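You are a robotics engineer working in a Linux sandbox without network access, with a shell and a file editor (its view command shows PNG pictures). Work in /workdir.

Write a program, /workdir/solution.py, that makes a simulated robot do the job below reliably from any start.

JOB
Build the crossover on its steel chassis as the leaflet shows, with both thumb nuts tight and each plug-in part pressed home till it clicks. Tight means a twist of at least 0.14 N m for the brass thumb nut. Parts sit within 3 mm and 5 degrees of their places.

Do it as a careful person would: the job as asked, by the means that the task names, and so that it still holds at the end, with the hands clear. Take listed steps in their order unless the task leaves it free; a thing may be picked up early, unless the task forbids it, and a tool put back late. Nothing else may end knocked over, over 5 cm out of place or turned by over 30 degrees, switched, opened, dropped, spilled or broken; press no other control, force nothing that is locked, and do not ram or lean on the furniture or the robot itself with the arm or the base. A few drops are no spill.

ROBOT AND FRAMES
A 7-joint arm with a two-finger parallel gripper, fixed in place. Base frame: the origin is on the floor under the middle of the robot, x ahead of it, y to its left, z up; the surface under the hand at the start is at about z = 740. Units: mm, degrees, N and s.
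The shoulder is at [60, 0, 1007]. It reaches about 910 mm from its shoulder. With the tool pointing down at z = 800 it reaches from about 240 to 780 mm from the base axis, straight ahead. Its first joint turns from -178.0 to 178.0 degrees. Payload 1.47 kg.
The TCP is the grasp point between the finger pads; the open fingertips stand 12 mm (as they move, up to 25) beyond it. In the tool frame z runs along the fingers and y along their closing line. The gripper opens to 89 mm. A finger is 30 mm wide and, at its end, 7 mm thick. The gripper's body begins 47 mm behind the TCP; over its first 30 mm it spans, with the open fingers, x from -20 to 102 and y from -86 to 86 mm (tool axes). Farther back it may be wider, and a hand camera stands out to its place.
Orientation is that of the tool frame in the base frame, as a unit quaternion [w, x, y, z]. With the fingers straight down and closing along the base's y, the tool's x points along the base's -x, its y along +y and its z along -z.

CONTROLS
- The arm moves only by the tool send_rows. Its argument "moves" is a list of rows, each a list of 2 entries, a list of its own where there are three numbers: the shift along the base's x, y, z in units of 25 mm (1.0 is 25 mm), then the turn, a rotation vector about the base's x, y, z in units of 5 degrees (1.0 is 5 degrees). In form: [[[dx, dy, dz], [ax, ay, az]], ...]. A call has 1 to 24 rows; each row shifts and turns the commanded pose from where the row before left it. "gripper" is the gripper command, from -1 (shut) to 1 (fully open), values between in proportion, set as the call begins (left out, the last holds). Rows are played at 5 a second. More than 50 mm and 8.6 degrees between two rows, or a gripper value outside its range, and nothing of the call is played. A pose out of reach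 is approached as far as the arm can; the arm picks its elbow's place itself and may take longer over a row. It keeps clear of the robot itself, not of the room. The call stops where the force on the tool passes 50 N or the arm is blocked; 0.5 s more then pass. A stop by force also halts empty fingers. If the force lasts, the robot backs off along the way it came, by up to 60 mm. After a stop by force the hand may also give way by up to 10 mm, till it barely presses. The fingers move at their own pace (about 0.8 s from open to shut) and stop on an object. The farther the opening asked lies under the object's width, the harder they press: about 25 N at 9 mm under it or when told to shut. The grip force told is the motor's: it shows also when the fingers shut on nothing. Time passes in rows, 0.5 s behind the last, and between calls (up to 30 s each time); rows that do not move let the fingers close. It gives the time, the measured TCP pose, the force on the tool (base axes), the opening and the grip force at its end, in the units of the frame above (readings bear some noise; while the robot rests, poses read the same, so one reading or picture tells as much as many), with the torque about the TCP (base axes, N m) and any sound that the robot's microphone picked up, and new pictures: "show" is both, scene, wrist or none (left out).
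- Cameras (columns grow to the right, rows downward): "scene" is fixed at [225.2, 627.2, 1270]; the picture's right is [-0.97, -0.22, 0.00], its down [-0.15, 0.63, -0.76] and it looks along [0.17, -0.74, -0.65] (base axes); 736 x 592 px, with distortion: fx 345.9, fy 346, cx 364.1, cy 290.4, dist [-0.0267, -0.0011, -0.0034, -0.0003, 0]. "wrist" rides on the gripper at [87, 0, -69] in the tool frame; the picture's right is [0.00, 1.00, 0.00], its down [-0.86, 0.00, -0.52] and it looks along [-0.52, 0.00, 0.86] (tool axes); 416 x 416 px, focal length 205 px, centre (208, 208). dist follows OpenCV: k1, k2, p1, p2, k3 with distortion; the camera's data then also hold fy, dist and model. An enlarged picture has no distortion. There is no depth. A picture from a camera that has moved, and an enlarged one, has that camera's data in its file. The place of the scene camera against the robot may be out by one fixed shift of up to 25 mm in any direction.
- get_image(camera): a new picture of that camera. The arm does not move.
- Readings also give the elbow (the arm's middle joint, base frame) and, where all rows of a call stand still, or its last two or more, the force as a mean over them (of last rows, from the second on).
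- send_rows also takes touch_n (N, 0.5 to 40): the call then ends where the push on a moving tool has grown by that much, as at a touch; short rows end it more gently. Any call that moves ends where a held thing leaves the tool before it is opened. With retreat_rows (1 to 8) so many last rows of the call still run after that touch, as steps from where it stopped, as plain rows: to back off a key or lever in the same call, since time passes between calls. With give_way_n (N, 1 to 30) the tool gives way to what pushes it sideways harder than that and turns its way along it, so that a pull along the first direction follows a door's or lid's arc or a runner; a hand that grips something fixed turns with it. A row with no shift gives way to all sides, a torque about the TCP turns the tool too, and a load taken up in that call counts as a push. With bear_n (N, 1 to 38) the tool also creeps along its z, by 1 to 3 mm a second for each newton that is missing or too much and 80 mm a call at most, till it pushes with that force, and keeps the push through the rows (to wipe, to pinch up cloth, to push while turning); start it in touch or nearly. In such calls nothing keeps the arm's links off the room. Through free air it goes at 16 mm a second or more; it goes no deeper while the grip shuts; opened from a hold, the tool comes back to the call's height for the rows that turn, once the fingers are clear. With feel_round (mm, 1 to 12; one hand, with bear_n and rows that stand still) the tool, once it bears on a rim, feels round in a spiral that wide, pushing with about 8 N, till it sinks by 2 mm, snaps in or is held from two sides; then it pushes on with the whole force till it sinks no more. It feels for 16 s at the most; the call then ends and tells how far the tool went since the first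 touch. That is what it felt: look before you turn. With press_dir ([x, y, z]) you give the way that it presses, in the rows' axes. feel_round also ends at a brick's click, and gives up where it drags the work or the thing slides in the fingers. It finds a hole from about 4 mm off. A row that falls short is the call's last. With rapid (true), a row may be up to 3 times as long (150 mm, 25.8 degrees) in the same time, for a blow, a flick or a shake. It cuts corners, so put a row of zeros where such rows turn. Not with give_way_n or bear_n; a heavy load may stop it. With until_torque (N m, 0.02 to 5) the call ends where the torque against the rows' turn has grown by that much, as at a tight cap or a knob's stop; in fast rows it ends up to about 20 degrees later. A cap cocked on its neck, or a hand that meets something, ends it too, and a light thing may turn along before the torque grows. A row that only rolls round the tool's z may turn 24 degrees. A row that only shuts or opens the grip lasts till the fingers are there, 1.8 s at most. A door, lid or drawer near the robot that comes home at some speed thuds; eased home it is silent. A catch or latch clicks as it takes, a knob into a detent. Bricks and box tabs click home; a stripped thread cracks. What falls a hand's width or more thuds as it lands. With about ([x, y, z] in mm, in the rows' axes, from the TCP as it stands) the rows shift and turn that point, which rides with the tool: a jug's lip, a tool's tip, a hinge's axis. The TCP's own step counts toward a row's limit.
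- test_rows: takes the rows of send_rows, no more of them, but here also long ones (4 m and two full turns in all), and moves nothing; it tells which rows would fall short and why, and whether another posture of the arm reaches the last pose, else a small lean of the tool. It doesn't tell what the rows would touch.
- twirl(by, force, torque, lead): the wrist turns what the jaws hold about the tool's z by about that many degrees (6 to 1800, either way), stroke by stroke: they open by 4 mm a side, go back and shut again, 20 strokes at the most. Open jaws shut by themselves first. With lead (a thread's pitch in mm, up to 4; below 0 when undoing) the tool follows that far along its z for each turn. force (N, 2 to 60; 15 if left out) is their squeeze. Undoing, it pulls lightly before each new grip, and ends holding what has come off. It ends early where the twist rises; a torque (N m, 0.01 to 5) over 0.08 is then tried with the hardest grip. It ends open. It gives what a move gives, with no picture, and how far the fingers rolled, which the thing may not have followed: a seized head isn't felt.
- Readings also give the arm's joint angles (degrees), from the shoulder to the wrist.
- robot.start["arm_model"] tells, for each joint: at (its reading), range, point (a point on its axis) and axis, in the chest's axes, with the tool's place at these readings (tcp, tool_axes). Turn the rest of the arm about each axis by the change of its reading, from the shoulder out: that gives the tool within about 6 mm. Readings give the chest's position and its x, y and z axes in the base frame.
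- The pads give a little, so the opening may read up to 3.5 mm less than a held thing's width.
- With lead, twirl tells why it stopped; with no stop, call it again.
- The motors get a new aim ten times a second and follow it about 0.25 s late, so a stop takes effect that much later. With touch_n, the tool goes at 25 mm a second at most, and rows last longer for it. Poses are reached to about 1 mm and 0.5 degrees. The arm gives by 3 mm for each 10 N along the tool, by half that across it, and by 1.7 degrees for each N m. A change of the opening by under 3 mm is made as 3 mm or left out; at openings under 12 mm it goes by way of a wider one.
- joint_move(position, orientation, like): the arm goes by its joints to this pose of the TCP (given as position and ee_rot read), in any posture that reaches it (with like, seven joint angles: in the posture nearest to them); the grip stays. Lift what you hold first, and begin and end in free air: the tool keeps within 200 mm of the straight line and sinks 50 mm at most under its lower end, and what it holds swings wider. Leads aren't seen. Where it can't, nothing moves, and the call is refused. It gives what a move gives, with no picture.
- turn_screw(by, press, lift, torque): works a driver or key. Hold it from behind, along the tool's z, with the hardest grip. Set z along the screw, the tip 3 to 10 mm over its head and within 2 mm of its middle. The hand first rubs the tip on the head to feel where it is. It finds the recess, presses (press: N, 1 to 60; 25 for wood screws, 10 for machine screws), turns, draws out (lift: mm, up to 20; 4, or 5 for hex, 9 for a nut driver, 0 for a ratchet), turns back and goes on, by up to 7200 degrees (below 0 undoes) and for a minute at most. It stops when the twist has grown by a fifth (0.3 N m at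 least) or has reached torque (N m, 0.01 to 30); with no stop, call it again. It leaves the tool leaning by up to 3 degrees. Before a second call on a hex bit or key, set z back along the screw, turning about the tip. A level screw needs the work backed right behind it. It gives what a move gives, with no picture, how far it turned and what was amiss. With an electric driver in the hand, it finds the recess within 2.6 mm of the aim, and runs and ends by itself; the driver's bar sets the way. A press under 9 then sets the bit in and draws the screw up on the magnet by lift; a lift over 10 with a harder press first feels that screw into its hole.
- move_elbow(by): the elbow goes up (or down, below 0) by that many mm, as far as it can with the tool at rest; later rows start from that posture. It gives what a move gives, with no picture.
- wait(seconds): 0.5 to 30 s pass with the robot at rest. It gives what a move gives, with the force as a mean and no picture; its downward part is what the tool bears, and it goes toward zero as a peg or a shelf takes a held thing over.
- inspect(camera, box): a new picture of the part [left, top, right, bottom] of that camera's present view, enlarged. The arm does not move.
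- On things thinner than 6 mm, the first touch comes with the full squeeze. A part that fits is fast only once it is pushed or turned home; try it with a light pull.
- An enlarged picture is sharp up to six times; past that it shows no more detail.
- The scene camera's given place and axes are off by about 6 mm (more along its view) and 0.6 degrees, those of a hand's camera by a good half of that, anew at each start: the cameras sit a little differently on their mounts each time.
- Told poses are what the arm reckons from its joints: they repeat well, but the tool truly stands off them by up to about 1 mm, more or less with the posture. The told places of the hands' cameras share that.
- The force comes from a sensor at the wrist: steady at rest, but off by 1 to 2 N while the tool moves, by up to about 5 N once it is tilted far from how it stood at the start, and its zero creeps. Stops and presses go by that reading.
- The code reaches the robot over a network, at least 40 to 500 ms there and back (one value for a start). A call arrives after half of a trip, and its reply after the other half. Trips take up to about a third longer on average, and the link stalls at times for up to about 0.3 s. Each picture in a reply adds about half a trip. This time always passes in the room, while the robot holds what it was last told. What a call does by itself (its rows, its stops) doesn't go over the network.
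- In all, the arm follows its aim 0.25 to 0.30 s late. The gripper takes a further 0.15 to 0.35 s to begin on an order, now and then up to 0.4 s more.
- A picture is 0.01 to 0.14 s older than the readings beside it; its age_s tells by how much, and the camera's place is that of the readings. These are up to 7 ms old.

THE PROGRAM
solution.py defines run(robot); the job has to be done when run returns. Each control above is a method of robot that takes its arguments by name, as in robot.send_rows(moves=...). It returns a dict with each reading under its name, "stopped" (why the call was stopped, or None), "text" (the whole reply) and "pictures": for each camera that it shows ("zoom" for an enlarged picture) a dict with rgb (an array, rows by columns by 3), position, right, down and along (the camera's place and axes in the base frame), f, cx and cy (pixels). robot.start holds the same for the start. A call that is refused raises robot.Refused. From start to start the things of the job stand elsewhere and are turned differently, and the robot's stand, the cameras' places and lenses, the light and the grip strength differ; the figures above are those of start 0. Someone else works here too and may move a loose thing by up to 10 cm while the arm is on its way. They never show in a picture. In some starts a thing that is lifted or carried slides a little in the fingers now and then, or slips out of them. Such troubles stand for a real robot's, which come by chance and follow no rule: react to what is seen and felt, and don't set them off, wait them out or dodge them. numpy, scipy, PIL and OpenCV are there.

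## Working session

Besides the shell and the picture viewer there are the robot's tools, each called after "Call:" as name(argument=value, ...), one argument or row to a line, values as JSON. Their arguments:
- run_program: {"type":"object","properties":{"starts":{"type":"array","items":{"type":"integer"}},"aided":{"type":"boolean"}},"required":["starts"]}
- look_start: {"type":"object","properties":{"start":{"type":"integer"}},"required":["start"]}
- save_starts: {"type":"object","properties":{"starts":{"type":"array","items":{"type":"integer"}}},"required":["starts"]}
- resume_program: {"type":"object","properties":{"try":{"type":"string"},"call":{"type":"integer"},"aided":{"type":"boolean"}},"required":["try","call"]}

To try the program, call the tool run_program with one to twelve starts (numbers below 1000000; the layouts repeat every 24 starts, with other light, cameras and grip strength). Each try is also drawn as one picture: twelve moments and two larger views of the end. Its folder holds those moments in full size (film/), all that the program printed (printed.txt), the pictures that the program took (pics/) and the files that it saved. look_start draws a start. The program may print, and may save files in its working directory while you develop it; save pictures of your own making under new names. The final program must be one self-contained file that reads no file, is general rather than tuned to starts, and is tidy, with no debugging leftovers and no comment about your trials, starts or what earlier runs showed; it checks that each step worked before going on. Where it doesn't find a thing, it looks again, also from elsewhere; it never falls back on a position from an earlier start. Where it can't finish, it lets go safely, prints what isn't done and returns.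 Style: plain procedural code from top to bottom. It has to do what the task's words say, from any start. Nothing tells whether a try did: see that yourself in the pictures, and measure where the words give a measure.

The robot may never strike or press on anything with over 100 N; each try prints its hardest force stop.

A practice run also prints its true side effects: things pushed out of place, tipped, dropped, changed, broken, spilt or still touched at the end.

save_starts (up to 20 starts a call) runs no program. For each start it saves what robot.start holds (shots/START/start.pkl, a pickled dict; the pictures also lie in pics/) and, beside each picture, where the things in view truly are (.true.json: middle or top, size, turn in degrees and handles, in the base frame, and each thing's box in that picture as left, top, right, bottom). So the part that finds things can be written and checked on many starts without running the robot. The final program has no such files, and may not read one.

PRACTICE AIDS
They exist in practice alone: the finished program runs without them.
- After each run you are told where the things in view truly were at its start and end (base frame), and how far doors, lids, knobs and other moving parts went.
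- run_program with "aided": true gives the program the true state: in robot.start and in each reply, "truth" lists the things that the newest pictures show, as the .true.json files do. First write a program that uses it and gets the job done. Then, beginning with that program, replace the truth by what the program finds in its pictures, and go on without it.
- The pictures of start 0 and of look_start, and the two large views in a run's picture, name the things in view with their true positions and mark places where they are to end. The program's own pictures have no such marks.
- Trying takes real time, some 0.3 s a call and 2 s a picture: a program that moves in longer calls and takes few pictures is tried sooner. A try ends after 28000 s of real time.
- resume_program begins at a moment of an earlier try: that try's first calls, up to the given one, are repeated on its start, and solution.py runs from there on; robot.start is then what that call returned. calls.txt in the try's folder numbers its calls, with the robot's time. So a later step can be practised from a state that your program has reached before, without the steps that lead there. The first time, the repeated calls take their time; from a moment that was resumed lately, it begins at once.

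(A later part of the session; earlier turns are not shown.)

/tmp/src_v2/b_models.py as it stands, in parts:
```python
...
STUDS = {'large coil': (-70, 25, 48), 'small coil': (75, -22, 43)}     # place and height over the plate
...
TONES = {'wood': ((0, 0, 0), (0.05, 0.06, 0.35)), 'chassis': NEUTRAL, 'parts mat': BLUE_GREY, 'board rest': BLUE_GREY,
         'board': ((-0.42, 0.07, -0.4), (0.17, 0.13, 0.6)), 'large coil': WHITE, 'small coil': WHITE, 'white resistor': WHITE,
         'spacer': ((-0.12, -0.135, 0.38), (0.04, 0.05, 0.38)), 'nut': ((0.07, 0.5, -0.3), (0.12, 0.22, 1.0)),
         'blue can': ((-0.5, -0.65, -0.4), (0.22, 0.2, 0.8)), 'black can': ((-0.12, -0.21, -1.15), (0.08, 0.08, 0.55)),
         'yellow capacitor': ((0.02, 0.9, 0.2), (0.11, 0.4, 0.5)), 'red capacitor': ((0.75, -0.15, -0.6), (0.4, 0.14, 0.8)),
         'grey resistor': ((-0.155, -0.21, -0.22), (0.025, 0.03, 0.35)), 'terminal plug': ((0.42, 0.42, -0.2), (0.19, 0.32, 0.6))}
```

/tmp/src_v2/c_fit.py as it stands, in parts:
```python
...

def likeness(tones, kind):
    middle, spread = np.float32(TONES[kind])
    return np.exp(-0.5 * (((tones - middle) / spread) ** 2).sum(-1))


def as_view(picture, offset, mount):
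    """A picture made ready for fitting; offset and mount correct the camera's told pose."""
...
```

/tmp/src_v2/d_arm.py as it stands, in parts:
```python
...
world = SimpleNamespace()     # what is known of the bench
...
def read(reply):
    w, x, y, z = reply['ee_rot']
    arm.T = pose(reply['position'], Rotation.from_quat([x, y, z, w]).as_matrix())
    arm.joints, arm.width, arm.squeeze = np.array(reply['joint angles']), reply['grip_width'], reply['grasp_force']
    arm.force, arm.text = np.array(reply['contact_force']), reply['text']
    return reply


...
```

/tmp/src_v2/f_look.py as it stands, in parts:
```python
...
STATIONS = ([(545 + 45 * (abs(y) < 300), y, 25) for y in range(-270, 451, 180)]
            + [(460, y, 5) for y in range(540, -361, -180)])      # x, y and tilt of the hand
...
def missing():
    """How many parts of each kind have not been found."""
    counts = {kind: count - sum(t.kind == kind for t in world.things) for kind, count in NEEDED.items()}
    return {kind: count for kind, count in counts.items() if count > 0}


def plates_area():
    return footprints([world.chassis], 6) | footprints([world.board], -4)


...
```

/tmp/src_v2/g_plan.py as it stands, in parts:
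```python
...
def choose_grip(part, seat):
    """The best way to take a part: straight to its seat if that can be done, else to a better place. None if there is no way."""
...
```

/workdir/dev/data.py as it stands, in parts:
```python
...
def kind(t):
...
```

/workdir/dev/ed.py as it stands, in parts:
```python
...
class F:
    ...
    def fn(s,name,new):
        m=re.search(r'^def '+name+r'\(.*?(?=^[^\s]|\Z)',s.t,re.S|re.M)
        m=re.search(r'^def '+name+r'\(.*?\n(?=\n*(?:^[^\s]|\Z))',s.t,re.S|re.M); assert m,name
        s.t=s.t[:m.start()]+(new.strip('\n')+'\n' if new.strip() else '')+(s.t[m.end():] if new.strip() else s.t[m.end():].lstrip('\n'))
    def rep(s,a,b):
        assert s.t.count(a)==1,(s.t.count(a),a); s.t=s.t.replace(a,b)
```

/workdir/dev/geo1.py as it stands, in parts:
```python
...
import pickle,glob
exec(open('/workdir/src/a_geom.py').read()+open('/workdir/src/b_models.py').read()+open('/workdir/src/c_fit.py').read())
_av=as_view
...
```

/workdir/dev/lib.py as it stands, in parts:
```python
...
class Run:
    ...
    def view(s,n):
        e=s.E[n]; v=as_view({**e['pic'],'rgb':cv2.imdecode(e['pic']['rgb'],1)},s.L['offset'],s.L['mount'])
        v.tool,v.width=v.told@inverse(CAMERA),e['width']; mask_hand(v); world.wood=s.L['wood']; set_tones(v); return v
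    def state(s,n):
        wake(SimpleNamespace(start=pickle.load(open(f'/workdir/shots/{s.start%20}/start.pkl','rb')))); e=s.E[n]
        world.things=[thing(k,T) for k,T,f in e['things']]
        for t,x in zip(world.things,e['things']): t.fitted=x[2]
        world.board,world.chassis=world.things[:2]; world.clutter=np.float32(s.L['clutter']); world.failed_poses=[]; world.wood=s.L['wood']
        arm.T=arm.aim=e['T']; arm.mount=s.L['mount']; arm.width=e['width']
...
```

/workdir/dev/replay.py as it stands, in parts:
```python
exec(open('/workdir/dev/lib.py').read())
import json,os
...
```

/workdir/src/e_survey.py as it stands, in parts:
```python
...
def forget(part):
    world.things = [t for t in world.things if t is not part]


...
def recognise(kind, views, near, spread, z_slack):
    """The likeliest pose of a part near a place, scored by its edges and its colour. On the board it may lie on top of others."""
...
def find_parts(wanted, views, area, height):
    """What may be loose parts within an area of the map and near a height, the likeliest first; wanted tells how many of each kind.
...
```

```bash
cd /workdir && cp -r src /tmp/src_v3 && python3 - <<'E'
import sys
sys.path.insert(0,'/workdir/dev')
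from ed import F
with F('b_models.py') as f:
    f.rep("""'terminal plug': ((0.42, 0.42, -0.2), (0.19, 0.32, 0.6))}""","""'terminal plug': ((0.42, 0.42, -0.2), (0.19, 0.32, 0.6)),
         'copper': ((0.56, 0.55, -0.9), (0.17, 0.22, 0.7))}""")
with F('c_fit.py') as f:
    f.fn('likeness','''def likeness(tones, kind):
    """How much colours look like a thing's. A coil on its side shows its winding rather than its white cheeks."""
    middle, spread = np.float32(TONES[kind])
    alike = np.exp(-0.5 * (((tones - middle) / spread) ** 2).sum(-1))
    return np.maximum(alike, likeness(tones, 'copper')) if kind in STUDS else alike
''')
E
grep -n "^STUDS" src/*.py
cat > /tmp/t9.py <<'E'
exec(open('/workdir/dev/lib.py').read())
R=Run('029_start172'); 
print([ (n) for n in R.E if 320<n<372])
R.state(331); print(missing())
views=[R.view(n) for n in (331,333)]
t=time.time()
for p in find_parts(missing(),views,~plates_area(),755): print(p.kind,round(p.score,2),round(p.support,2),p.T[:3,3],p.T[:3,2])
print(time.time()-t)
E
OMP_NUM_THREADS=1 python3 /tmp/t9.py; cat src/g_plan.py
```

```text
src/b_models.py:53:STUDS = {'large coil': (-70, 25, 48), 'small coil': (75, -22, 43)}     # place and height over the plate
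[331, 333, 335, 337, 339, 341, 343, 345, 347, 349, 351, 353, 355, 357, 359, 361, 363, 365, 367, 369, 371]
{'large coil': 1}
large coil 0.16 0.24 [683.94  22.25 774.06] [ 0.    1.   -0.02]
2.942366361618042

# ---------------------------------------------------------------- choosing grips and places

TILTS = (-33, -25, -17, -9, 0, 10, 20, 30, 45, 62)      # of the hand; above 0 the camera goes up
APPROACH = pose((0, 0, -45))


def closings(part):
    """The directions in which the fingers may close on a part, with its width and the points that the pads meet."""
    _, half, is_round = part.shape.solids[part.shape.grip]
    up = part.T[2, :3]
    ways = [turn(Z, heading(np.cross(Z, up)) + a) @ X for a in range(0, 360, 15)] if is_round else [X, -X, Y, -Y]
    for way in (w for w in ways + [Z, -Z] if abs(w @ up) < 0.45):
        span = (half - 0.5) * (1 - np.abs(way) if not is_round else (0.6, 0.6, 0) if way[2] else Z)
        points = np.array(list(itertools.product(*(np.linspace(-s, s, 9 if s else 1) for s in span))))
        yield way, extent(2 * half, is_round, way), points


def extent(size, is_round, way):
    return size[2 * (abs(way[2]) > 0.9)] if is_round else np.abs(way) @ size


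def outcomes(part, held, lean):
    """How a part that sits turned as held in the hand can be set down; at the tilt lean it would stand
    as it does. Gives for each way the handlings still to come, the tilt, and how far the part has to topple.
    Leaving it upside down is a last resort, for a part that has to be fetched nearer first."""
    shape = part.shape
    for face in wrap(lean + np.array([0, 90, -90, 180] if part.kind != 'board' else [0])):
        up, tilt = turn(Y, -face) @ -Z @ held, np.clip(face, TILTS[0], TILTS[-1])
        tipping = np.degrees(np.arctan2(extent(shape.size, shape.is_round, np.cross(up, held[1])), extent(shape.size, shape.is_round, up)))
        if abs(face - tilt) < 0.6 * tipping:
            yield (1, 2, 6)[1 - round(up[2])] + 0.3 * (tipping < 26), tilt, abs(face - tilt)


def ways_to_take(part, spare):
    """All the grips on a part, each with a cost by its bite and by the work that it leaves.
    A grip that takes the part straight to its seat keeps the fingertips spare mm above the part's underside.
    At the edge of the arm's reach, or among fitted parts, the fingers may come in askew and turn the part as they close."""
    shape, plans = part.shape, []
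    S = shape.solids[shape.grip][0]
    middle, floor = apply(part.T, S[:3, 3]), underside(placed(part.T, shape.solids))
    aside, deep = (a.ravel() for a in np.meshgrid(np.arange(-16, 17, 4), np.arange(-20, 21, 1.0)))
    skews = [(0, 0)] + [(by, 0) for by in (7, 13, 19) if radius(middle) > 690]
    skews += [(0, by) for by in (-40, -20, 20, 40) if world.board.fitted and perched(part.T)]
    for (way, width, points), (slant, twist) in itertools.product(closings(part), skews):
        radial, skew = part.T[:3, :3] @ way @ turn(Z, bearing(middle)) @ X, slant + abs(twist)
        if slant and (abs(radial) < 0.5 or (shape.is_round and not way[2] and abs(part.T[2, 2]) < 0.7)):
            continue
        turned = turn(Z, twist) @ turn(np.cross(part.T[:3, :3] @ way, Z), slant * np.sign(radial)) @ part.T[:3, :3]
        y = turned @ way
        z = unit(y[2] * y - Z)
        up = turned[:, 2] if not way[2] else -z if shape.is_round else max([*turned.T, *-turned.T], key=lambda axis: axis[2])
        square = np.degrees(np.arctan2(-up @ np.cross(y, z), -up @ z))
        level = angle(turned[:, 2], Z) < 7 and not skew and (shape.is_round or abs(way[1]) > 0.9)
        for tilt in [square] * bool(level) + list(TILTS):
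            R = np.c_[np.cross(y, z), y, z] @ turn(Y, tilt)
            q = points @ turned.T @ R
            depths = np.minimum(deep[:, None] - q[:, 2], 15 - np.abs(aside[:, None] - q[:, 0]))
            bite, covered = depths.max(1), depths > 0.5
            lever = np.linalg.norm(covered @ q, axis=1) / np.maximum(covered.sum(1), 1)
            over = middle[2] + R[2, 0] * aside + R[2, 2] * deep - 15 * abs(R[2, 0]) - (width / 2 + 12) * abs(R[2, 1]) - floor
            cost = 10 / np.clip(bite, 1, 9) + 2 * (1 - covered.mean(1)) + 0.08 * lever + 0.025 * abs(tilt) + 0.6 * skew
            for steps, lean, topple in [(0, 0, 0)] if tilt is square else outcomes(part, R.T @ turned, tilt - square):
                down = tool_pose((0, 0, 0), 0, lean)[:3, :3]
                under = underside(placed(pose(R=down @ R.T @ turned) @ inverse(S), shape.solids))
                left = down[2, 0] * aside + down[2, 2] * deep - 15 * abs(down[2, 0]) - under
                total = cost + 12 * steps + 0.12 * topple + np.abs(aside) * (0.03 if steps else 0.5) + np.maximum(2.5 - left, 0) ** 1.5
                good = (bite >= 2.5) & (over > 1.2) & (left > (-1.5 if steps else spare)) & (deep - q[:, 2].min() < 33)
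                for i in np.flatnonzero(good & ((aside == 0) | (steps > 0) | (part.kind != 'nut'))):
                    T = pose(middle + R @ (aside[i], 0, deep[i] - fingertip(width)), R)
                    plans.append(SimpleNamespace(cost=total[i], T=T, width=width, bite=bite[i], play=0.4 * skew, direct=not steps, lean=lean))
    return sorted(plans, key=lambda plan: plan.cost)


def nearby(point, reach, *left_out):
    return [solid for solid in solids_but(*left_out) if distance([solid], point[None])[0] < reach]


def reachable(T):
    return all(posture(at) is not None for at in (T, raised(T)))


def failures_at(T):
    return sum(np.allclose(T, other, atol=12) and angle(T[:3, 0], other[:3, 0]) < 25 for other in world.failed_poses)


def choose_grip(part, seat):
    """The best way to take a part: straight to its seat if that can be done, else to a better place. None if there is no way."""
    solids, best, usable = nearby(part.T[:3, 3], 170), None, {}
    for plan in ways_to_take(part, seat.spare if seat else 99):
        if best and plan.cost > best.cost:
            break
        key = (plan.direct, *plan.T[:3, :3].round(2).ravel())
        if key not in usable:
            usable[key] = reachable(plan.T) and (not plan.direct or at_seat(part, inverse(plan.T) @ part.T, plan.width, seat) is not None)
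        for gap in (10, 6) if usable[key] else ():
            opening = plan.width + plan.play + gap
            room = clearance(plan.T @ pose(Z * (fingertip(plan.width) - fingertip(opening))), opening, solids)
            if room > 0.8 and clearance(plan.T @ APPROACH, opening, solids) > 2:
                cost = plan.cost + 2 * max(2.5 - room, 0) + (gap < 10) + intrusion(plan.T, opening) + 5 * failures_at(plan.T)
                cost += 0.01 * abs(roll_of(plan.T))
                if (not best or cost < best.cost) and reachable(plan.T) and reachable(plan.T @ APPROACH):
                    best = SimpleNamespace(**{**vars(plan), 'cost': cost, 'opening': opening})
                if room > 2.5:
                    break
    return best


def at_seat(part, hold, width, seat):
    """How to turn a part on its seat so that the hand has room there, or None."""
    spins = (0,) if part.kind == 'board' else range(0, 360, 15 if part.shape.is_round else 180)
    solids, choices = nearby(apply(seat.plate.T, seat.place), 170, part), []
    for spin in spins:
        T = seat.plate.T @ pose(seat.place, turn(Z, spin)) @ inverse(hold)
        room = clearance(T, width + 8, solids)
        if room > 0.5:
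            outside = np.linalg.norm((T @ CAMERA - seat.plate.T)[:2, 3]) * (part.kind != 'nut')
            choices.append((2 * max(4 - room, 0) + 0.02 * abs(roll_of(T)) + 0.02 * outside, spin, T))
    return next((spin for _, spin, T in sorted(choices, key=lambda choice: choice[0]) if reachable(T)), None)


def plan_push(part):
    """How to push a part with one fingertip to where the fingers can best come down round it: the hand's pose, opening and shift."""
    points, solids = apply(part.T, part.shape.edges[:, 0]), nearby(part.T[:3, 3], 170, part)
    walls = [(S, half, is_round) for S, half, is_round in solids if S[2, 3] + half[2] > points[:, 2].min() + 2]
    crown = np.r_[part.T[:2, 3], points[:, 2].max()]

    def gap(shift):
        return min(distance(walls, points + shift).min(), -on_map(world.clutter, points + shift).max())

    def room(shift):
        grips = [(heading(part.T[:3, :3] @ way) + 90, width + 10) for way, width, _ in closings(part)]
        return max((clearance(tool_pose(crown + shift + Z * (fingertip(w) - 6), yaw), w, solids) for yaw, w in grips), default=0)

    shifts = [shift for length in (7, 14, 21, 30) for shift in compass(length, 16)
              if min(gap(shift * share) for share in (0.25, 0.5, 0.75, 1)) > min(gap(0), 0) - 1]
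    for shift, width, yaw in itertools.product(sorted(shifts, key=room, reverse=True), (20, 55, OPEN), range(0, 360, 15)):
        R, way = tool_pose(crown, yaw)[:3, :3], unit(shift)
        behind = ((crown - points) @ way).max() + np.abs(way @ R) @ (15, 3.5, 0) + 2
        T = pose(crown - way * behind + R @ (0, width / 2 + 3.5, 6 - fingertip(width)), R)
        path = [shifted(T, (shift + 2 * way) * share) for share in (0, 0.5, 1)]
        if clearance(T, width, placed(part.T, part.shape.solids)) > 1 and all(clearance(at, width, solids) > 0.8 for at in path):
            if reachable(T):
                return T, width, shift + 2 * way
    raise Setback(f'the {part.kind} cannot be gripped where it lies')


def shadow(T, shape):
    """Points all over the patch of bench that a thing covers."""
    hull = cv2.convexHull(np.float32(apply(T, shape.edges[:, 0])[:, :2]), clockwise=False)[:, 0]
    hull = cv2.approxPolyDP(hull, 1.0, True)[:, 0]
    rim = np.concatenate([np.linspace(a, b, 2 + int(np.linalg.norm(b - a) / 10)) for a, b in zip(hull, np.roll(hull, 1, 0))])
    grid = itertools.product(*map(np.arange, hull.min(0) + 5, hull.max(0), (12, 12)))
    return np.array([*rim, *(point for point in grid if cv2.pointPolygonTest(hull, tuple(map(float, point)), False) > 0)])


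def free_place(lean):
    """A pose of the hand, tilted by lean, that sets the held part down on bare bench with room all round.
    A part on its side wants its top away from the robot and clear of clutter, as the hand will come from there.
    The board keeps off the place that it came from; it may lap a little over a mat or the bench's near edge."""
    part, choices, beyond = arm.held, [], world.clutter > 0
    if part is world.board:
        taken = beyond & np.roll(beyond, -15, 0) | footprints([t for t in world.things if t.kind not in MATS], 0)
    else:
        taken = beyond | footprints([t for t in world.things + world.kept_free if t is not part], 0)
    room, off_mats = room_round(taken), room_round(footprints([t for t in world.things if t.kind in MATS], 0))
    places = cell_points(world.table)[::6, ::6][np.minimum(room, off_mats)[::6, ::6] > 15]
    places = places[(radius(places) > 310) & (radius(places) < 660)]
    bearings = np.array([bearing(place) for place in places])
    for yaw in range(0, 360, 15):
        T = tool_pose((0, 0, 0), yaw, lean)
        lowest = min(underside(placed(T @ arm.hold, part.shape.solids)), underside(placed(T, finger_solids(arm.width))) - 1.2)
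        T = shifted(T, -(T @ arm.hold)[:3, 3] * (1, 1, 0) - Z * lowest)
        covered, top = places[:, None, :2] + shadow(T @ arm.hold, part.shape), (T @ arm.hold)[:3, 2]
        free, lap = on_map(room, covered).min(1), np.maximum(5 - on_map(off_mats, covered).min(1), 0)
        cost = (200 / np.maximum(free + 5, 1) - 5 * np.minimum(free, 0) + 0.25 * lap + 0.01 * np.abs(radius(places) - 480)
                + 0.003 * np.linalg.norm(places - arm.T[:3, 3], axis=1) + 0.005 * np.abs(wrap(yaw - bearings)))
        if abs(top[2]) < 0.5:
            cost += 0.05 * np.maximum(np.abs(wrap(heading(top) - bearings)) - 70, 0)
            cost += 0.1 * np.maximum(on_map(world.clutter, places[:, None] + 130 * top)[:, 0] + 40, 0)
        for other in world.failed_poses:
            cost += 3 * (angle(T[:3, 0], other[:3, 0]) < 25) + 3 * (np.linalg.norm(places - other[:3, 3], axis=1) < 70)
        choices += [(cost[i], shifted(T, places[i])) for i in np.argsort(cost)[:150]]
    best = (np.inf, None)
    for cost, T in sorted(choices, key=lambda choice: choice[0]):
        if cost > best[0]:
            break
        cost += 0.2 * intrusion(T, arm.width)
        if cost < best[0] and reachable(T) and clearance(T, arm.width + 14, nearby(T[:3, 3], 320, part)) > 0.3:
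            best = (cost, T)
    if best[1] is None:
        raise Setback(f'there is no room to set the {part.kind} down')
    return best[1]
```

```bash
cd /workdir && cat > /tmp/t9.py <<'E'
exec(open('/workdir/dev/lib.py').read())
R=Run('029_start172'); 
ns=sorted(n for n in R.E if n>320); print(ns)
pt=np.array([689,27,766.])
R.state(331)
views=[R.view(n) for n in (331,333)]
r=recognise('large coil',views,pt,10.5,0.25); print(r.score,r.support,r.T[:3,3],r.T[:3,2])
r2=recognise('large coil',views,np.array([684,22,774.]),13.5,1.0); print(r2.score,r2.support,r2.T[:3,3],r2.T[:3,2])
world.things.append(r)
x,y,h=STUDS['large coil']
for seat in (None,):
    p=choose_grip(r,seat); print(p and (p.cost,p.T[:3,3],p.T[:3,2],p.width,p.lean))
forget(r)
for a in (335,359,383):
    views=[R.view(n) for n in ns if a<=n<a+24]
    if len(views)<5: break
    t=time.time()
    for p in find_parts(missing(),views,~plates_area(),755): print(a,p.kind,round(p.score,2),round(p.support,2),p.T[:3,3],p.T[:3,2])
    print(time.time()-t)
E
OMP_NUM_THREADS=1 python3 /tmp/t9.py; cat src/i_job.py
```

```text
[331, 333, 335, 337, 339, 341, 343, 345, 347, 349, 351, 353, 355, 357, 359, 361, 363, 365, 367, 369, 371, 373, 375, 377, 379, 381, 383, 385, 387, 389, 391, 393, 395, 397, 399, 401, 405, 407, 409, 411, 413, 415, 417, 419, 421, 423, 425, 427, 429, 431, 433, 435, 437, 439, 441, 443, 445, 447, 449, 451, 453, 455, 457, 459, 461, 463, 465, 467, 469, 471, 473, 475, 477, 479, 481, 483, 485, 487, 489, 491, 493, 495, 497, 499, 501, 503, 505, 507, 509, 511, 513, 515, 518, 520, 522, 524, 526, 528, 530, 532, 534, 536, 538, 540, 542, 544, 546, 548, 550, 552, 554, 556, 558, 560, 562, 564, 566, 568, 570, 572, 574, 576, 578, 580, 583, 585, 587, 589, 591, 593, 595, 597, 599, 601, 603, 605, 607, 609, 611, 613, 615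, 617, 619, 621, 623, 625, 627, 629, 631, 633, 635, 637, 639, 641, 643, 645, 647, 649, 651, 653, 655, 657, 659, 661, 664, 666, 668, 670, 672, 674, 676, 678, 680, 682, 684, 686, 688, 690, 692, 694, 696, 698, 700, 702, 704, 706, 708, 710, 712, 714, 716, 718, 720, 722, 724, 726, 728, 730, 734, 738, 740, 742, 744, 746, 748, 750, 752, 754, 756, 758, 760, 762, 764, 766, 768, 770, 772, 774, 776, 778, 780, 782, 784, 786, 788, 790, 792, 794, 796, 798, 800, 802, 804, 806, 808, 810, 812, 814, 816, 818, 820, 822, 824, 826, 828, 830, 832, 834, 836, 838, 840, 843, 845, 847, 849, 851, 853, 855, 857, 859, 861]
0.3957791912962315 0.5000456887146522 [687.55  27.12 765.92] [-0.04  1.   -0.01]
0.3937219374477855 0.4975067691542708 [687.6   27.08 765.7 ] [ 0.04 -1.    0.01]
(np.float64(16.02958441406999), array([687.04,  38.85, 781.64]), array([ 0.02, -0.42, -0.91]), np.float64(52.0), np.float64(62.0))
335 large coil 0.24 0.49 [687.52  27.44 766.28] [ 0.04 -1.   -0.01]
4.190029859542847
359 large coil 0.16 0.22 [684.67  20.33 775.79] [ 0.01 -0.98  0.18]
3.791219711303711
383 large coil 0.25 0.43 [688.34  27.16 765.81] [ 0.04 -1.    0.  ]
3.1522016525268555

# ---------------------------------------------------------------- the job

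def seats():
    """The steps of the leaflet. A seat has its place on a plate, the height at which its part first
    meets it, and the height that the fingertips must leave free at the part's foot."""
    def seat(kind, plate, place, entry, spare, fix):
        return SimpleNamespace(kind=kind, plate=plate, place=np.array(place, float), entry=entry, spare=spare, fix=fix, approached=False)

    deck, steps = SPACER + BOARD, []
    steps += [seat('spacer', world.chassis, (x, y, SPACER / 2), PIN, 2, slip_on) for x, y in PINS]
    steps.append(seat('board', world.chassis, (0, 0, deck), STUDS['large coil'][2] - SPACER, 8, slip_on))
    for kind, (x, y, top) in STUDS.items():
        steps.append(seat(kind, world.chassis, (x, y, deck + MODELS[kind].size[2] / 2), top - deck, 6, slip_on))
    for kind, (x, y, top) in STUDS.items():
        foot = deck + MODELS[kind].size[2]
        steps.append(seat('nut', world.chassis, (x, y, foot + MODELS['nut'].size[2] / 2), top - foot, 3.5, screw_on))
    steps += [seat(kind, world.board, (x, y, MODELS[kind].size[2] / 2), SOCKET, SOCKET + 3.5, plug_in) for kind, (x, y) in SOCKETS.items()]
    return steps


def set_aside(part):
    """Moves a loose thing to a free place; under the board more parts may come to light."""
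    measure(part)
    was, plan = part.T[:3, 3], choose_grip(part, None)
    if not plan:
        raise Setback(f'the {part.kind} cannot be gripped where it lies')
    pick(part, plan)
    put_down()
    if part is world.board:
        world.uncovered = True
        world.things = [t for t in world.things if t.kind != 'spacer' or t.fitted or t.tries < 2]
        if missing():
            look_round(was, 190)


def draw_chassis_near():
    """Brings the chassis to where the hand can work on all of it from straight above."""
    sight(world.chassis)
    for _ in range(16):
        world.kept_free = []
        if not shortfall(world.chassis.T):
            return
        at, pull, then, at_last = plan_drag()
        world.kept_free = [thing('chassis', then), thing('chassis', at_last)]
        for part in in_the_way(then):
            if np.linalg.norm((part.T - then)[:2, 3]) < np.linalg.norm((part.T - world.chassis.T)[:2, 3]) and choose_grip(part, None):
                set_aside(part)
        drag(at, pull, then)
    raise Setback('the chassis does not come nearer')


def clear_off(kind):
    """Takes off the chassis a board that did not go home, and whatever else has come to lie there but this kind of part."""
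    if not world.board.fitted and world.board.score < FAINT:
        sight(world.board)
    if not world.board.fitted and perched(world.board.T):
        set_aside(world.board)
    for stray in [t for t in loose(*NEEDED) if t.kind != kind and perched(t.T)]:
        stray.tries += 1
        forget(stray) if stray.tries > 2 else set_aside(stray)


def find_loose(seat):
    """A part for a seat. If none is known that can be had, it is looked for under the board and all over the bench."""
    if seat.kind == 'spacer' and not world.uncovered and all(t.tries > 1 for t in loose('spacer')):
        set_aside(world.board)
    if not loose(seat.kind):
        look_everywhere()
    if not loose(seat.kind):
        world.uncovered = world.searches % 3 > 0
        raise Setback(f'no {seat.kind} is to be seen')
    part = max(loose(seat.kind), key=lambda t: t.score - 0.15 * t.tries + perched(t.T))
    part.tries += 1
    if part.kind in NEEDED and part.tries > 4:
        lose(part)
        raise Setback(f'that may not be the {part.kind}')
    return part


def make_room(part):
    """Moves away the nearest loose thing beside a part that cannot be gripped, or else pushes the part itself."""
    gaps = [(distance(placed(t.T, t.shape.solids), part.T[None, :3, 3])[0], t) for t in loose('board', *NEEDED) if t is not part]
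    for gap, other in sorted(gaps, key=lambda pair: pair[0]):
        if gap < 80 and choose_grip(other, None):
            return set_aside(other)
    push_free(part)


def fetch(part, seat):
    """Takes a part in a grip that suits its seat; if it has to be, the part is first set upright on the bench."""
    for _ in range(6):
        if part is world.board:
            sight(world.chassis)
        measure(part)
        plan = choose_grip(part, seat)
        if not plan:
            make_room(part)
            continue
        note('plan', part.kind, part.T[:3, 2], plan.cost, plan.direct, plan.lean, roll_of(plan.T), angle(plan.T[:3, 2], -Z))
        pick(part, plan)
        if plan.direct:
            return
        put_down()
    raise Setback(f'the {part.kind} cannot be set upright')


def finish_in_place(part, seat):
    """A spacer or coil that has dropped home is left there, and a nut that stands on its stud is run down.
    Tells whether the part is fixed."""
    home = seat.plate.T @ pose(seat.place)
    height = (part.T - home)[2, 3]
    if angle(part.T[:3, 2], Z) > 4 or np.linalg.norm((part.T - home)[:2, 3]) > 2.5:
        return False
    part.T = shifted(home, Z * height)
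    if seat.fix is slip_on:
        return height < 2.5
    plan = choose_grip(part, seat)
    if plan and plan.direct:
        grasp(part, plan)
        run_down(shifted(arm.T, -Z * height), height)
    return bool(plan and plan.direct)


def mount(seat):
    """Fixes a part on its seat; an earlier try may have left one on it or in the way."""
    if seat.approached and world.board.fitted and missing():
        world.searches += 1
        look_round(apply(seat.plate.T, seat.place), 70)
    clear_off(seat.kind)
    if not world.board.fitted and shortfall(world.chassis.T) > 15:
        draw_chassis_near()
    part = dropped_on(seat) if seat.approached and seat.kind in ('spacer', 'nut', *STUDS) else None
    if not part or not finish_in_place(part, seat):
        part = part or find_loose(seat)
        part.tries = max(part.tries, 1)
        fetch(part, seat)
        seat.fix(seat)
    part.fitted, world.searches, world.failed_poses = True, 0, []


def recover():
    """After a setback: frees the hand, and looks for what has been moved or dropped."""
    if arm.held:
        grip(0)
        if not slipped():
            put_down()
            sight(base())
        else:
            part, arm.held, T = arm.held, None, arm.T @ arm.hold
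            part.T, part.score = shifted(T, Z * (world.table + (50 if perched(T) else 10) - T[2, 3])), 0.0
            if part is not world.board:
                lose(part)
            rise()
            follow([shifted(arm.aim, 40 * Z)], pace=20)
    while world.lost:
        look_round(world.lost.pop(), 260)


def persist(step, *arguments):
    """Does a step, trying again after each setback. Tells whether it was done."""
    for _ in range(14):
        try:
            recover()
            step(*arguments)
            return True
        except Setback as setback:
            note('SETBACK', setback)
            print(f'Setback: {setback}.')
    return False


def get_ready():
    first = station(*STATIONS[2])
    swing_to(first, posture(first))
    calibrate_camera()
    survey()
    note('found', [(t.kind, t.score) for t in world.things], missing())


def stand_clear():
    """Lifts the hand away; a part for which no place was found is first lowered until it rests on something."""
    if not persist(rise, OPEN) and arm.held:
        follow([shifted(arm.aim, Z * (world.table - underside(placed(arm.aim @ arm.hold, arm.held.shape.solids))))], pace=5, touch_n=3)
        follow([arm.aim], width=arm.gripped + 14)
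    follow([shifted(raised(arm.aim), 80 * Z)], pace=20)


def run(robot):
    wake(robot)
    undone = ['everything']
    if persist(get_ready) and persist(draw_chassis_near):
        steps = seats()
        while steps and persist(mount, steps[0]):
            steps.pop(0)
        undone = [seat.kind for seat in steps]
    stand_clear()
    print('Not done: ' + ', '.join(undone) if undone else 'The crossover is built.')
```

```bash
cd /workdir && ls runs | tr '\n' ' ' | tail -c 1500; echo; cat > /tmp/t10.py <<'E'
exec(open('/workdir/dev/lib.py').read())
new=likeness
def old(tones, kind):
    middle, spread = np.float32(TONES[kind])
    return np.exp(-0.5 * (((tones - middle) / spread) ** 2).sum(-1))
part_=int(sys.argv[1])
for d in sorted(glob.glob('/workdir/runs/02[3-9]*/log.pkl'))[part_::2]:
    name=d.split('/')[3]
    try: R=Run(name)
    except Exception as e: print(name,e); continue
    ns=sorted(R.E)
    fn=[int(w[1]) for w in R.notes if w[2]=='found']
    if not fn: continue
    sv=ns[6:6+len(STATIONS)]
    later=[n for n in ns if n>fn[0]][0]
    R.state(later)
    ref={t.kind:t.T for t in world.things if t.kind in STUDS}
    world.things=world.things[:4]
    views=[R.view(n) for n in sv]
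    out=[]
    for fnc in (old,new):
        likeness=fnc
        ps=find_parts({'large coil':1,'small coil':1},views,~plates_area(),world.table+15)
        out.append(' '.join(f"{p.kind[0]}:{p.score:.2f}/{np.linalg.norm((p.T-ref[p.kind])[:3,3]) if p.kind in ref else -1:.0f}/{abs(p.T[2,2]):.1f}" for p in ps))
    print(name,'|',out[0],'|',out[1],flush=True)
E
(OMP_NUM_THREADS=1 timeout 500 python3 /tmp/t10.py 0 > /tmp/o0.txt 2>&1 & OMP_NUM_THREADS=1 timeout 500 python3 /tmp/t10.py 1 > /tmp/o1.txt 2>&1; wait); sort /tmp/o0.txt /tmp/o1.txt
```

```text
tart2 014_start4 015_start0 015_start1 015_start10 015_start11 015_start13 015_start18 015_start6 015_start7 016_start25 016_start26 016_start27 016_start28 016_start29 016_start32 016_start33 016_start36 016_start38 016_start39 016_start40 016_start41 017_start27 017_start36 017_start48 017_start52 017_start54 017_start56 017_start57 017_start62 017_start63 017_start64 017_start65 017_start67 018_start65 018_start73 018_start74 018_start77 018_start79 018_start82 018_start83 018_start90 019_start100 019_start101 019_start102 019_start103 019_start104 019_start97 019_start98 019_start99 020_start101 020_start103 021_start105 021_start106 021_start107 021_start108 021_start109 021_start110 021_start111 022_start112 022_start113 022_start114 022_start115 022_start120 022_start121 022_start122 022_start123 023_start124 023_start125 023_start126 023_start127 023_start128 023_start129 023_start130 023_start131 023_start132 023_start133 023_start134 023_start135 024_start126 025_start136 025_start137 025_start138 025_start139 025_start144 025_start145 025_start148 025_start149 025_start150 025_start153 026_start151 026_start152 026_start154 026_start155 026_start156 026_start157 026_start158 026_start159 027_start192 027_start195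 027_start197 027_start20 027_start201 027_start204 027_start208 027_start21 027_start210 027_start211 027_start22 027_start23 029_start164 029_start165 029_start166 029_start167 029_start169 029_start170 029_start172 029_start174 029_start178 029_start181 
023_start124 | l:0.51/0/1.0 s:0.36/2/1.0 s:0.21/238/0.2 | l:0.51/0/1.0 s:0.37/2/1.0 s:0.21/238/0.2
023_start125 | l:0.60/0/1.0 s:0.32/1/1.0 s:0.19/275/0.0 | l:0.60/0/1.0 s:0.33/3/1.0 s:0.19/275/0.0
023_start126 | l:0.66/0/1.0 s:0.65/0/1.0 | l:0.66/0/1.0 s:0.65/0/1.0
023_start127 | l:0.60/0/1.0 s:0.60/0/1.0 | l:0.61/0/1.0 s:0.60/0/1.0
023_start128 | s:0.73/0/1.0 l:0.72/0/1.0 | s:0.73/0/1.0 l:0.72/0/1.0
023_start129 | l:0.69/0/1.0 s:0.54/0/0.9 | l:0.69/0/1.0 s:0.57/0/0.9
023_start130 | l:0.69/0/1.0 s:0.63/0/1.0 | l:0.69/0/1.0 s:0.63/0/1.0
023_start131 | l:0.62/0/1.0 s:0.48/0/0.9 | l:0.62/0/1.0 s:0.51/0/0.9
023_start132 | l:0.57/0/1.0 s:0.55/0/1.0 | l:0.57/0/1.0 s:0.56/0/1.0
023_start133 | l:0.50/0/1.0 s:0.49/0/1.0 | l:0.50/0/1.0 s:0.49/0/1.0
023_start134 | s:0.60/0/1.0 l:0.47/0/1.0 | s:0.60/0/1.0 l:0.47/0/1.0
023_start135 | l:0.71/0/1.0 s:0.68/0/1.0 | l:0.71/0/1.0 s:0.68/0/1.0
025_start136 | s:0.64/0/1.0 l:0.54/0/1.0 | s:0.65/0/1.0 l:0.54/0/1.0
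025_start137 | s:0.66/0/1.0 l:0.56/0/1.0 | s:0.66/0/1.0 l:0.56/0/1.0
025_start138 | l:0.63/0/1.0 s:0.63/0/1.0 | l:0.63/0/1.0 s:0.63/0/1.0
025_start139 | l:0.44/2/1.0 s:0.31/2/0.9 s:0.24/212/0.4 s:0.19/113/0.8 l:0.16/131/0.2 | l:0.43/2/1.0 s:0.32/2/1.0 s:0.24/212/0.4 s:0.19/113/0.8 l:0.16/131/0.2
025_start144 | l:0.59/0/1.0 s:0.46/0/1.0 | l:0.59/0/1.0 s:0.47/0/1.0
025_start145 | s:0.54/0/1.0 l:0.40/1/1.0 s:0.18/104/0.9 l:0.15/259/0.3 | s:0.54/0/1.0 l:0.45/0/1.0
025_start148 | l:0.54/0/1.0 s:0.43/1/1.0 s:0.18/238/0.4 | l:0.55/0/1.0 s:0.44/1/1.0 s:0.18/238/0.4
025_start149 | l:0.46/0/1.0 s:0.34/2/1.0 s:0.30/273/0.1 | l:0.46/0/1.0 s:0.36/2/1.0 s:0.30/273/0.1
025_start150 | l:0.41/1/1.0 s:0.33/6/0.9 s:0.16/151/0.1 s:0.15/76/0.8 | l:0.41/1/1.0 s:0.33/6/0.9 s:0.16/151/0.1 s:0.15/76/0.8
025_start153 | l:0.51/0/1.0 s:0.38/2/0.9 s:0.29/212/0.1 | l:0.51/0/1.0 s:0.40/2/0.9 s:0.29/212/0.1
026_start151 | l:0.52/0/1.0 s:0.52/0/1.0 | l:0.52/0/1.0 s:0.52/0/1.0
026_start152 | l:0.71/0/1.0 s:0.62/0/1.0 | l:0.71/0/1.0 s:0.62/0/1.0
026_start154 | l:0.56/0/1.0 s:0.51/0/1.0 | l:0.56/0/1.0 s:0.51/0/1.0
026_start155 | l:0.62/0/1.0 s:0.42/1/0.9 s:0.24/189/0.1 | l:0.62/0/1.0 s:0.44/1/0.9 s:0.24/189/0.1
026_start156 | l:0.45/2/1.0 s:0.39/1/1.0 s:0.21/211/0.2 | l:0.45/2/1.0 s:0.39/1/1.0 s:0.21/211/0.2
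026_start157 | l:0.55/0/1.0 s:0.42/2/1.0 s:0.26/110/0.0 | l:0.55/0/1.0 s:0.42/2/1.0 s:0.26/110/0.0
026_start158 | s:0.66/0/1.0 l:0.65/0/1.0 | s:0.66/0/1.0 l:0.65/0/1.0
026_start159 | s:0.50/0/1.0 l:0.47/0/1.0 | s:0.50/0/1.0 l:0.47/0/1.0
029_start164 | s:0.64/0/1.0 l:0.60/0/1.0 | s:0.64/0/1.0 l:0.60/0/1.0
029_start165 | l:0.65/0/1.0 s:0.60/0/1.0 | l:0.65/0/1.0 s:0.60/0/1.0
029_start166 | l:0.63/0/1.0 s:0.49/0/1.0 | l:0.63/0/1.0 s:0.49/0/1.0
029_start167 | s:0.57/0/1.0 l:0.50/0/1.0 | s:0.57/0/1.0 l:0.50/0/1.0
029_start169 | l:0.42/1/1.0 s:0.35/1/1.0 s:0.25/161/0.4 s:0.20/102/0.7 l:0.16/111/0.9 | l:0.42/1/1.0 s:0.35/1/1.0 s:0.25/161/0.4 s:0.20/102/0.7 l:0.16/111/0.9
029_start170 | s:0.74/0/1.0 l:0.47/0/1.0 | s:0.74/0/1.0 l:0.47/0/1.0
029_start172 | l:0.62/0/1.0 s:0.36/2/1.0 s:0.23/235/0.4 | l:0.62/0/1.0 s:0.36/2/1.0 s:0.23/235/0.4
029_start174 | s:0.59/0/1.0 l:0.59/0/1.0 | s:0.59/0/1.0 l:0.59/0/1.0
029_start178 | l:0.37/3/1.0 s:0.33/1/1.0 s:0.23/99/0.2 l:0.18/84/0.7 s:0.17/97/0.8 s:0.16/217/0.2 l:0.16/150/0.2 | l:0.37/3/1.0 s:0.33/1/1.0 s:0.23/99/0.2 l:0.18/84/0.7 s:0.17/97/0.8 s:0.16/217/0.2 l:0.16/150/0.2
029_start181 | s:0.64/0/1.0 l:0.63/0/1.0 | s:0.64/0/1.0 l:0.63/0/1.0
```

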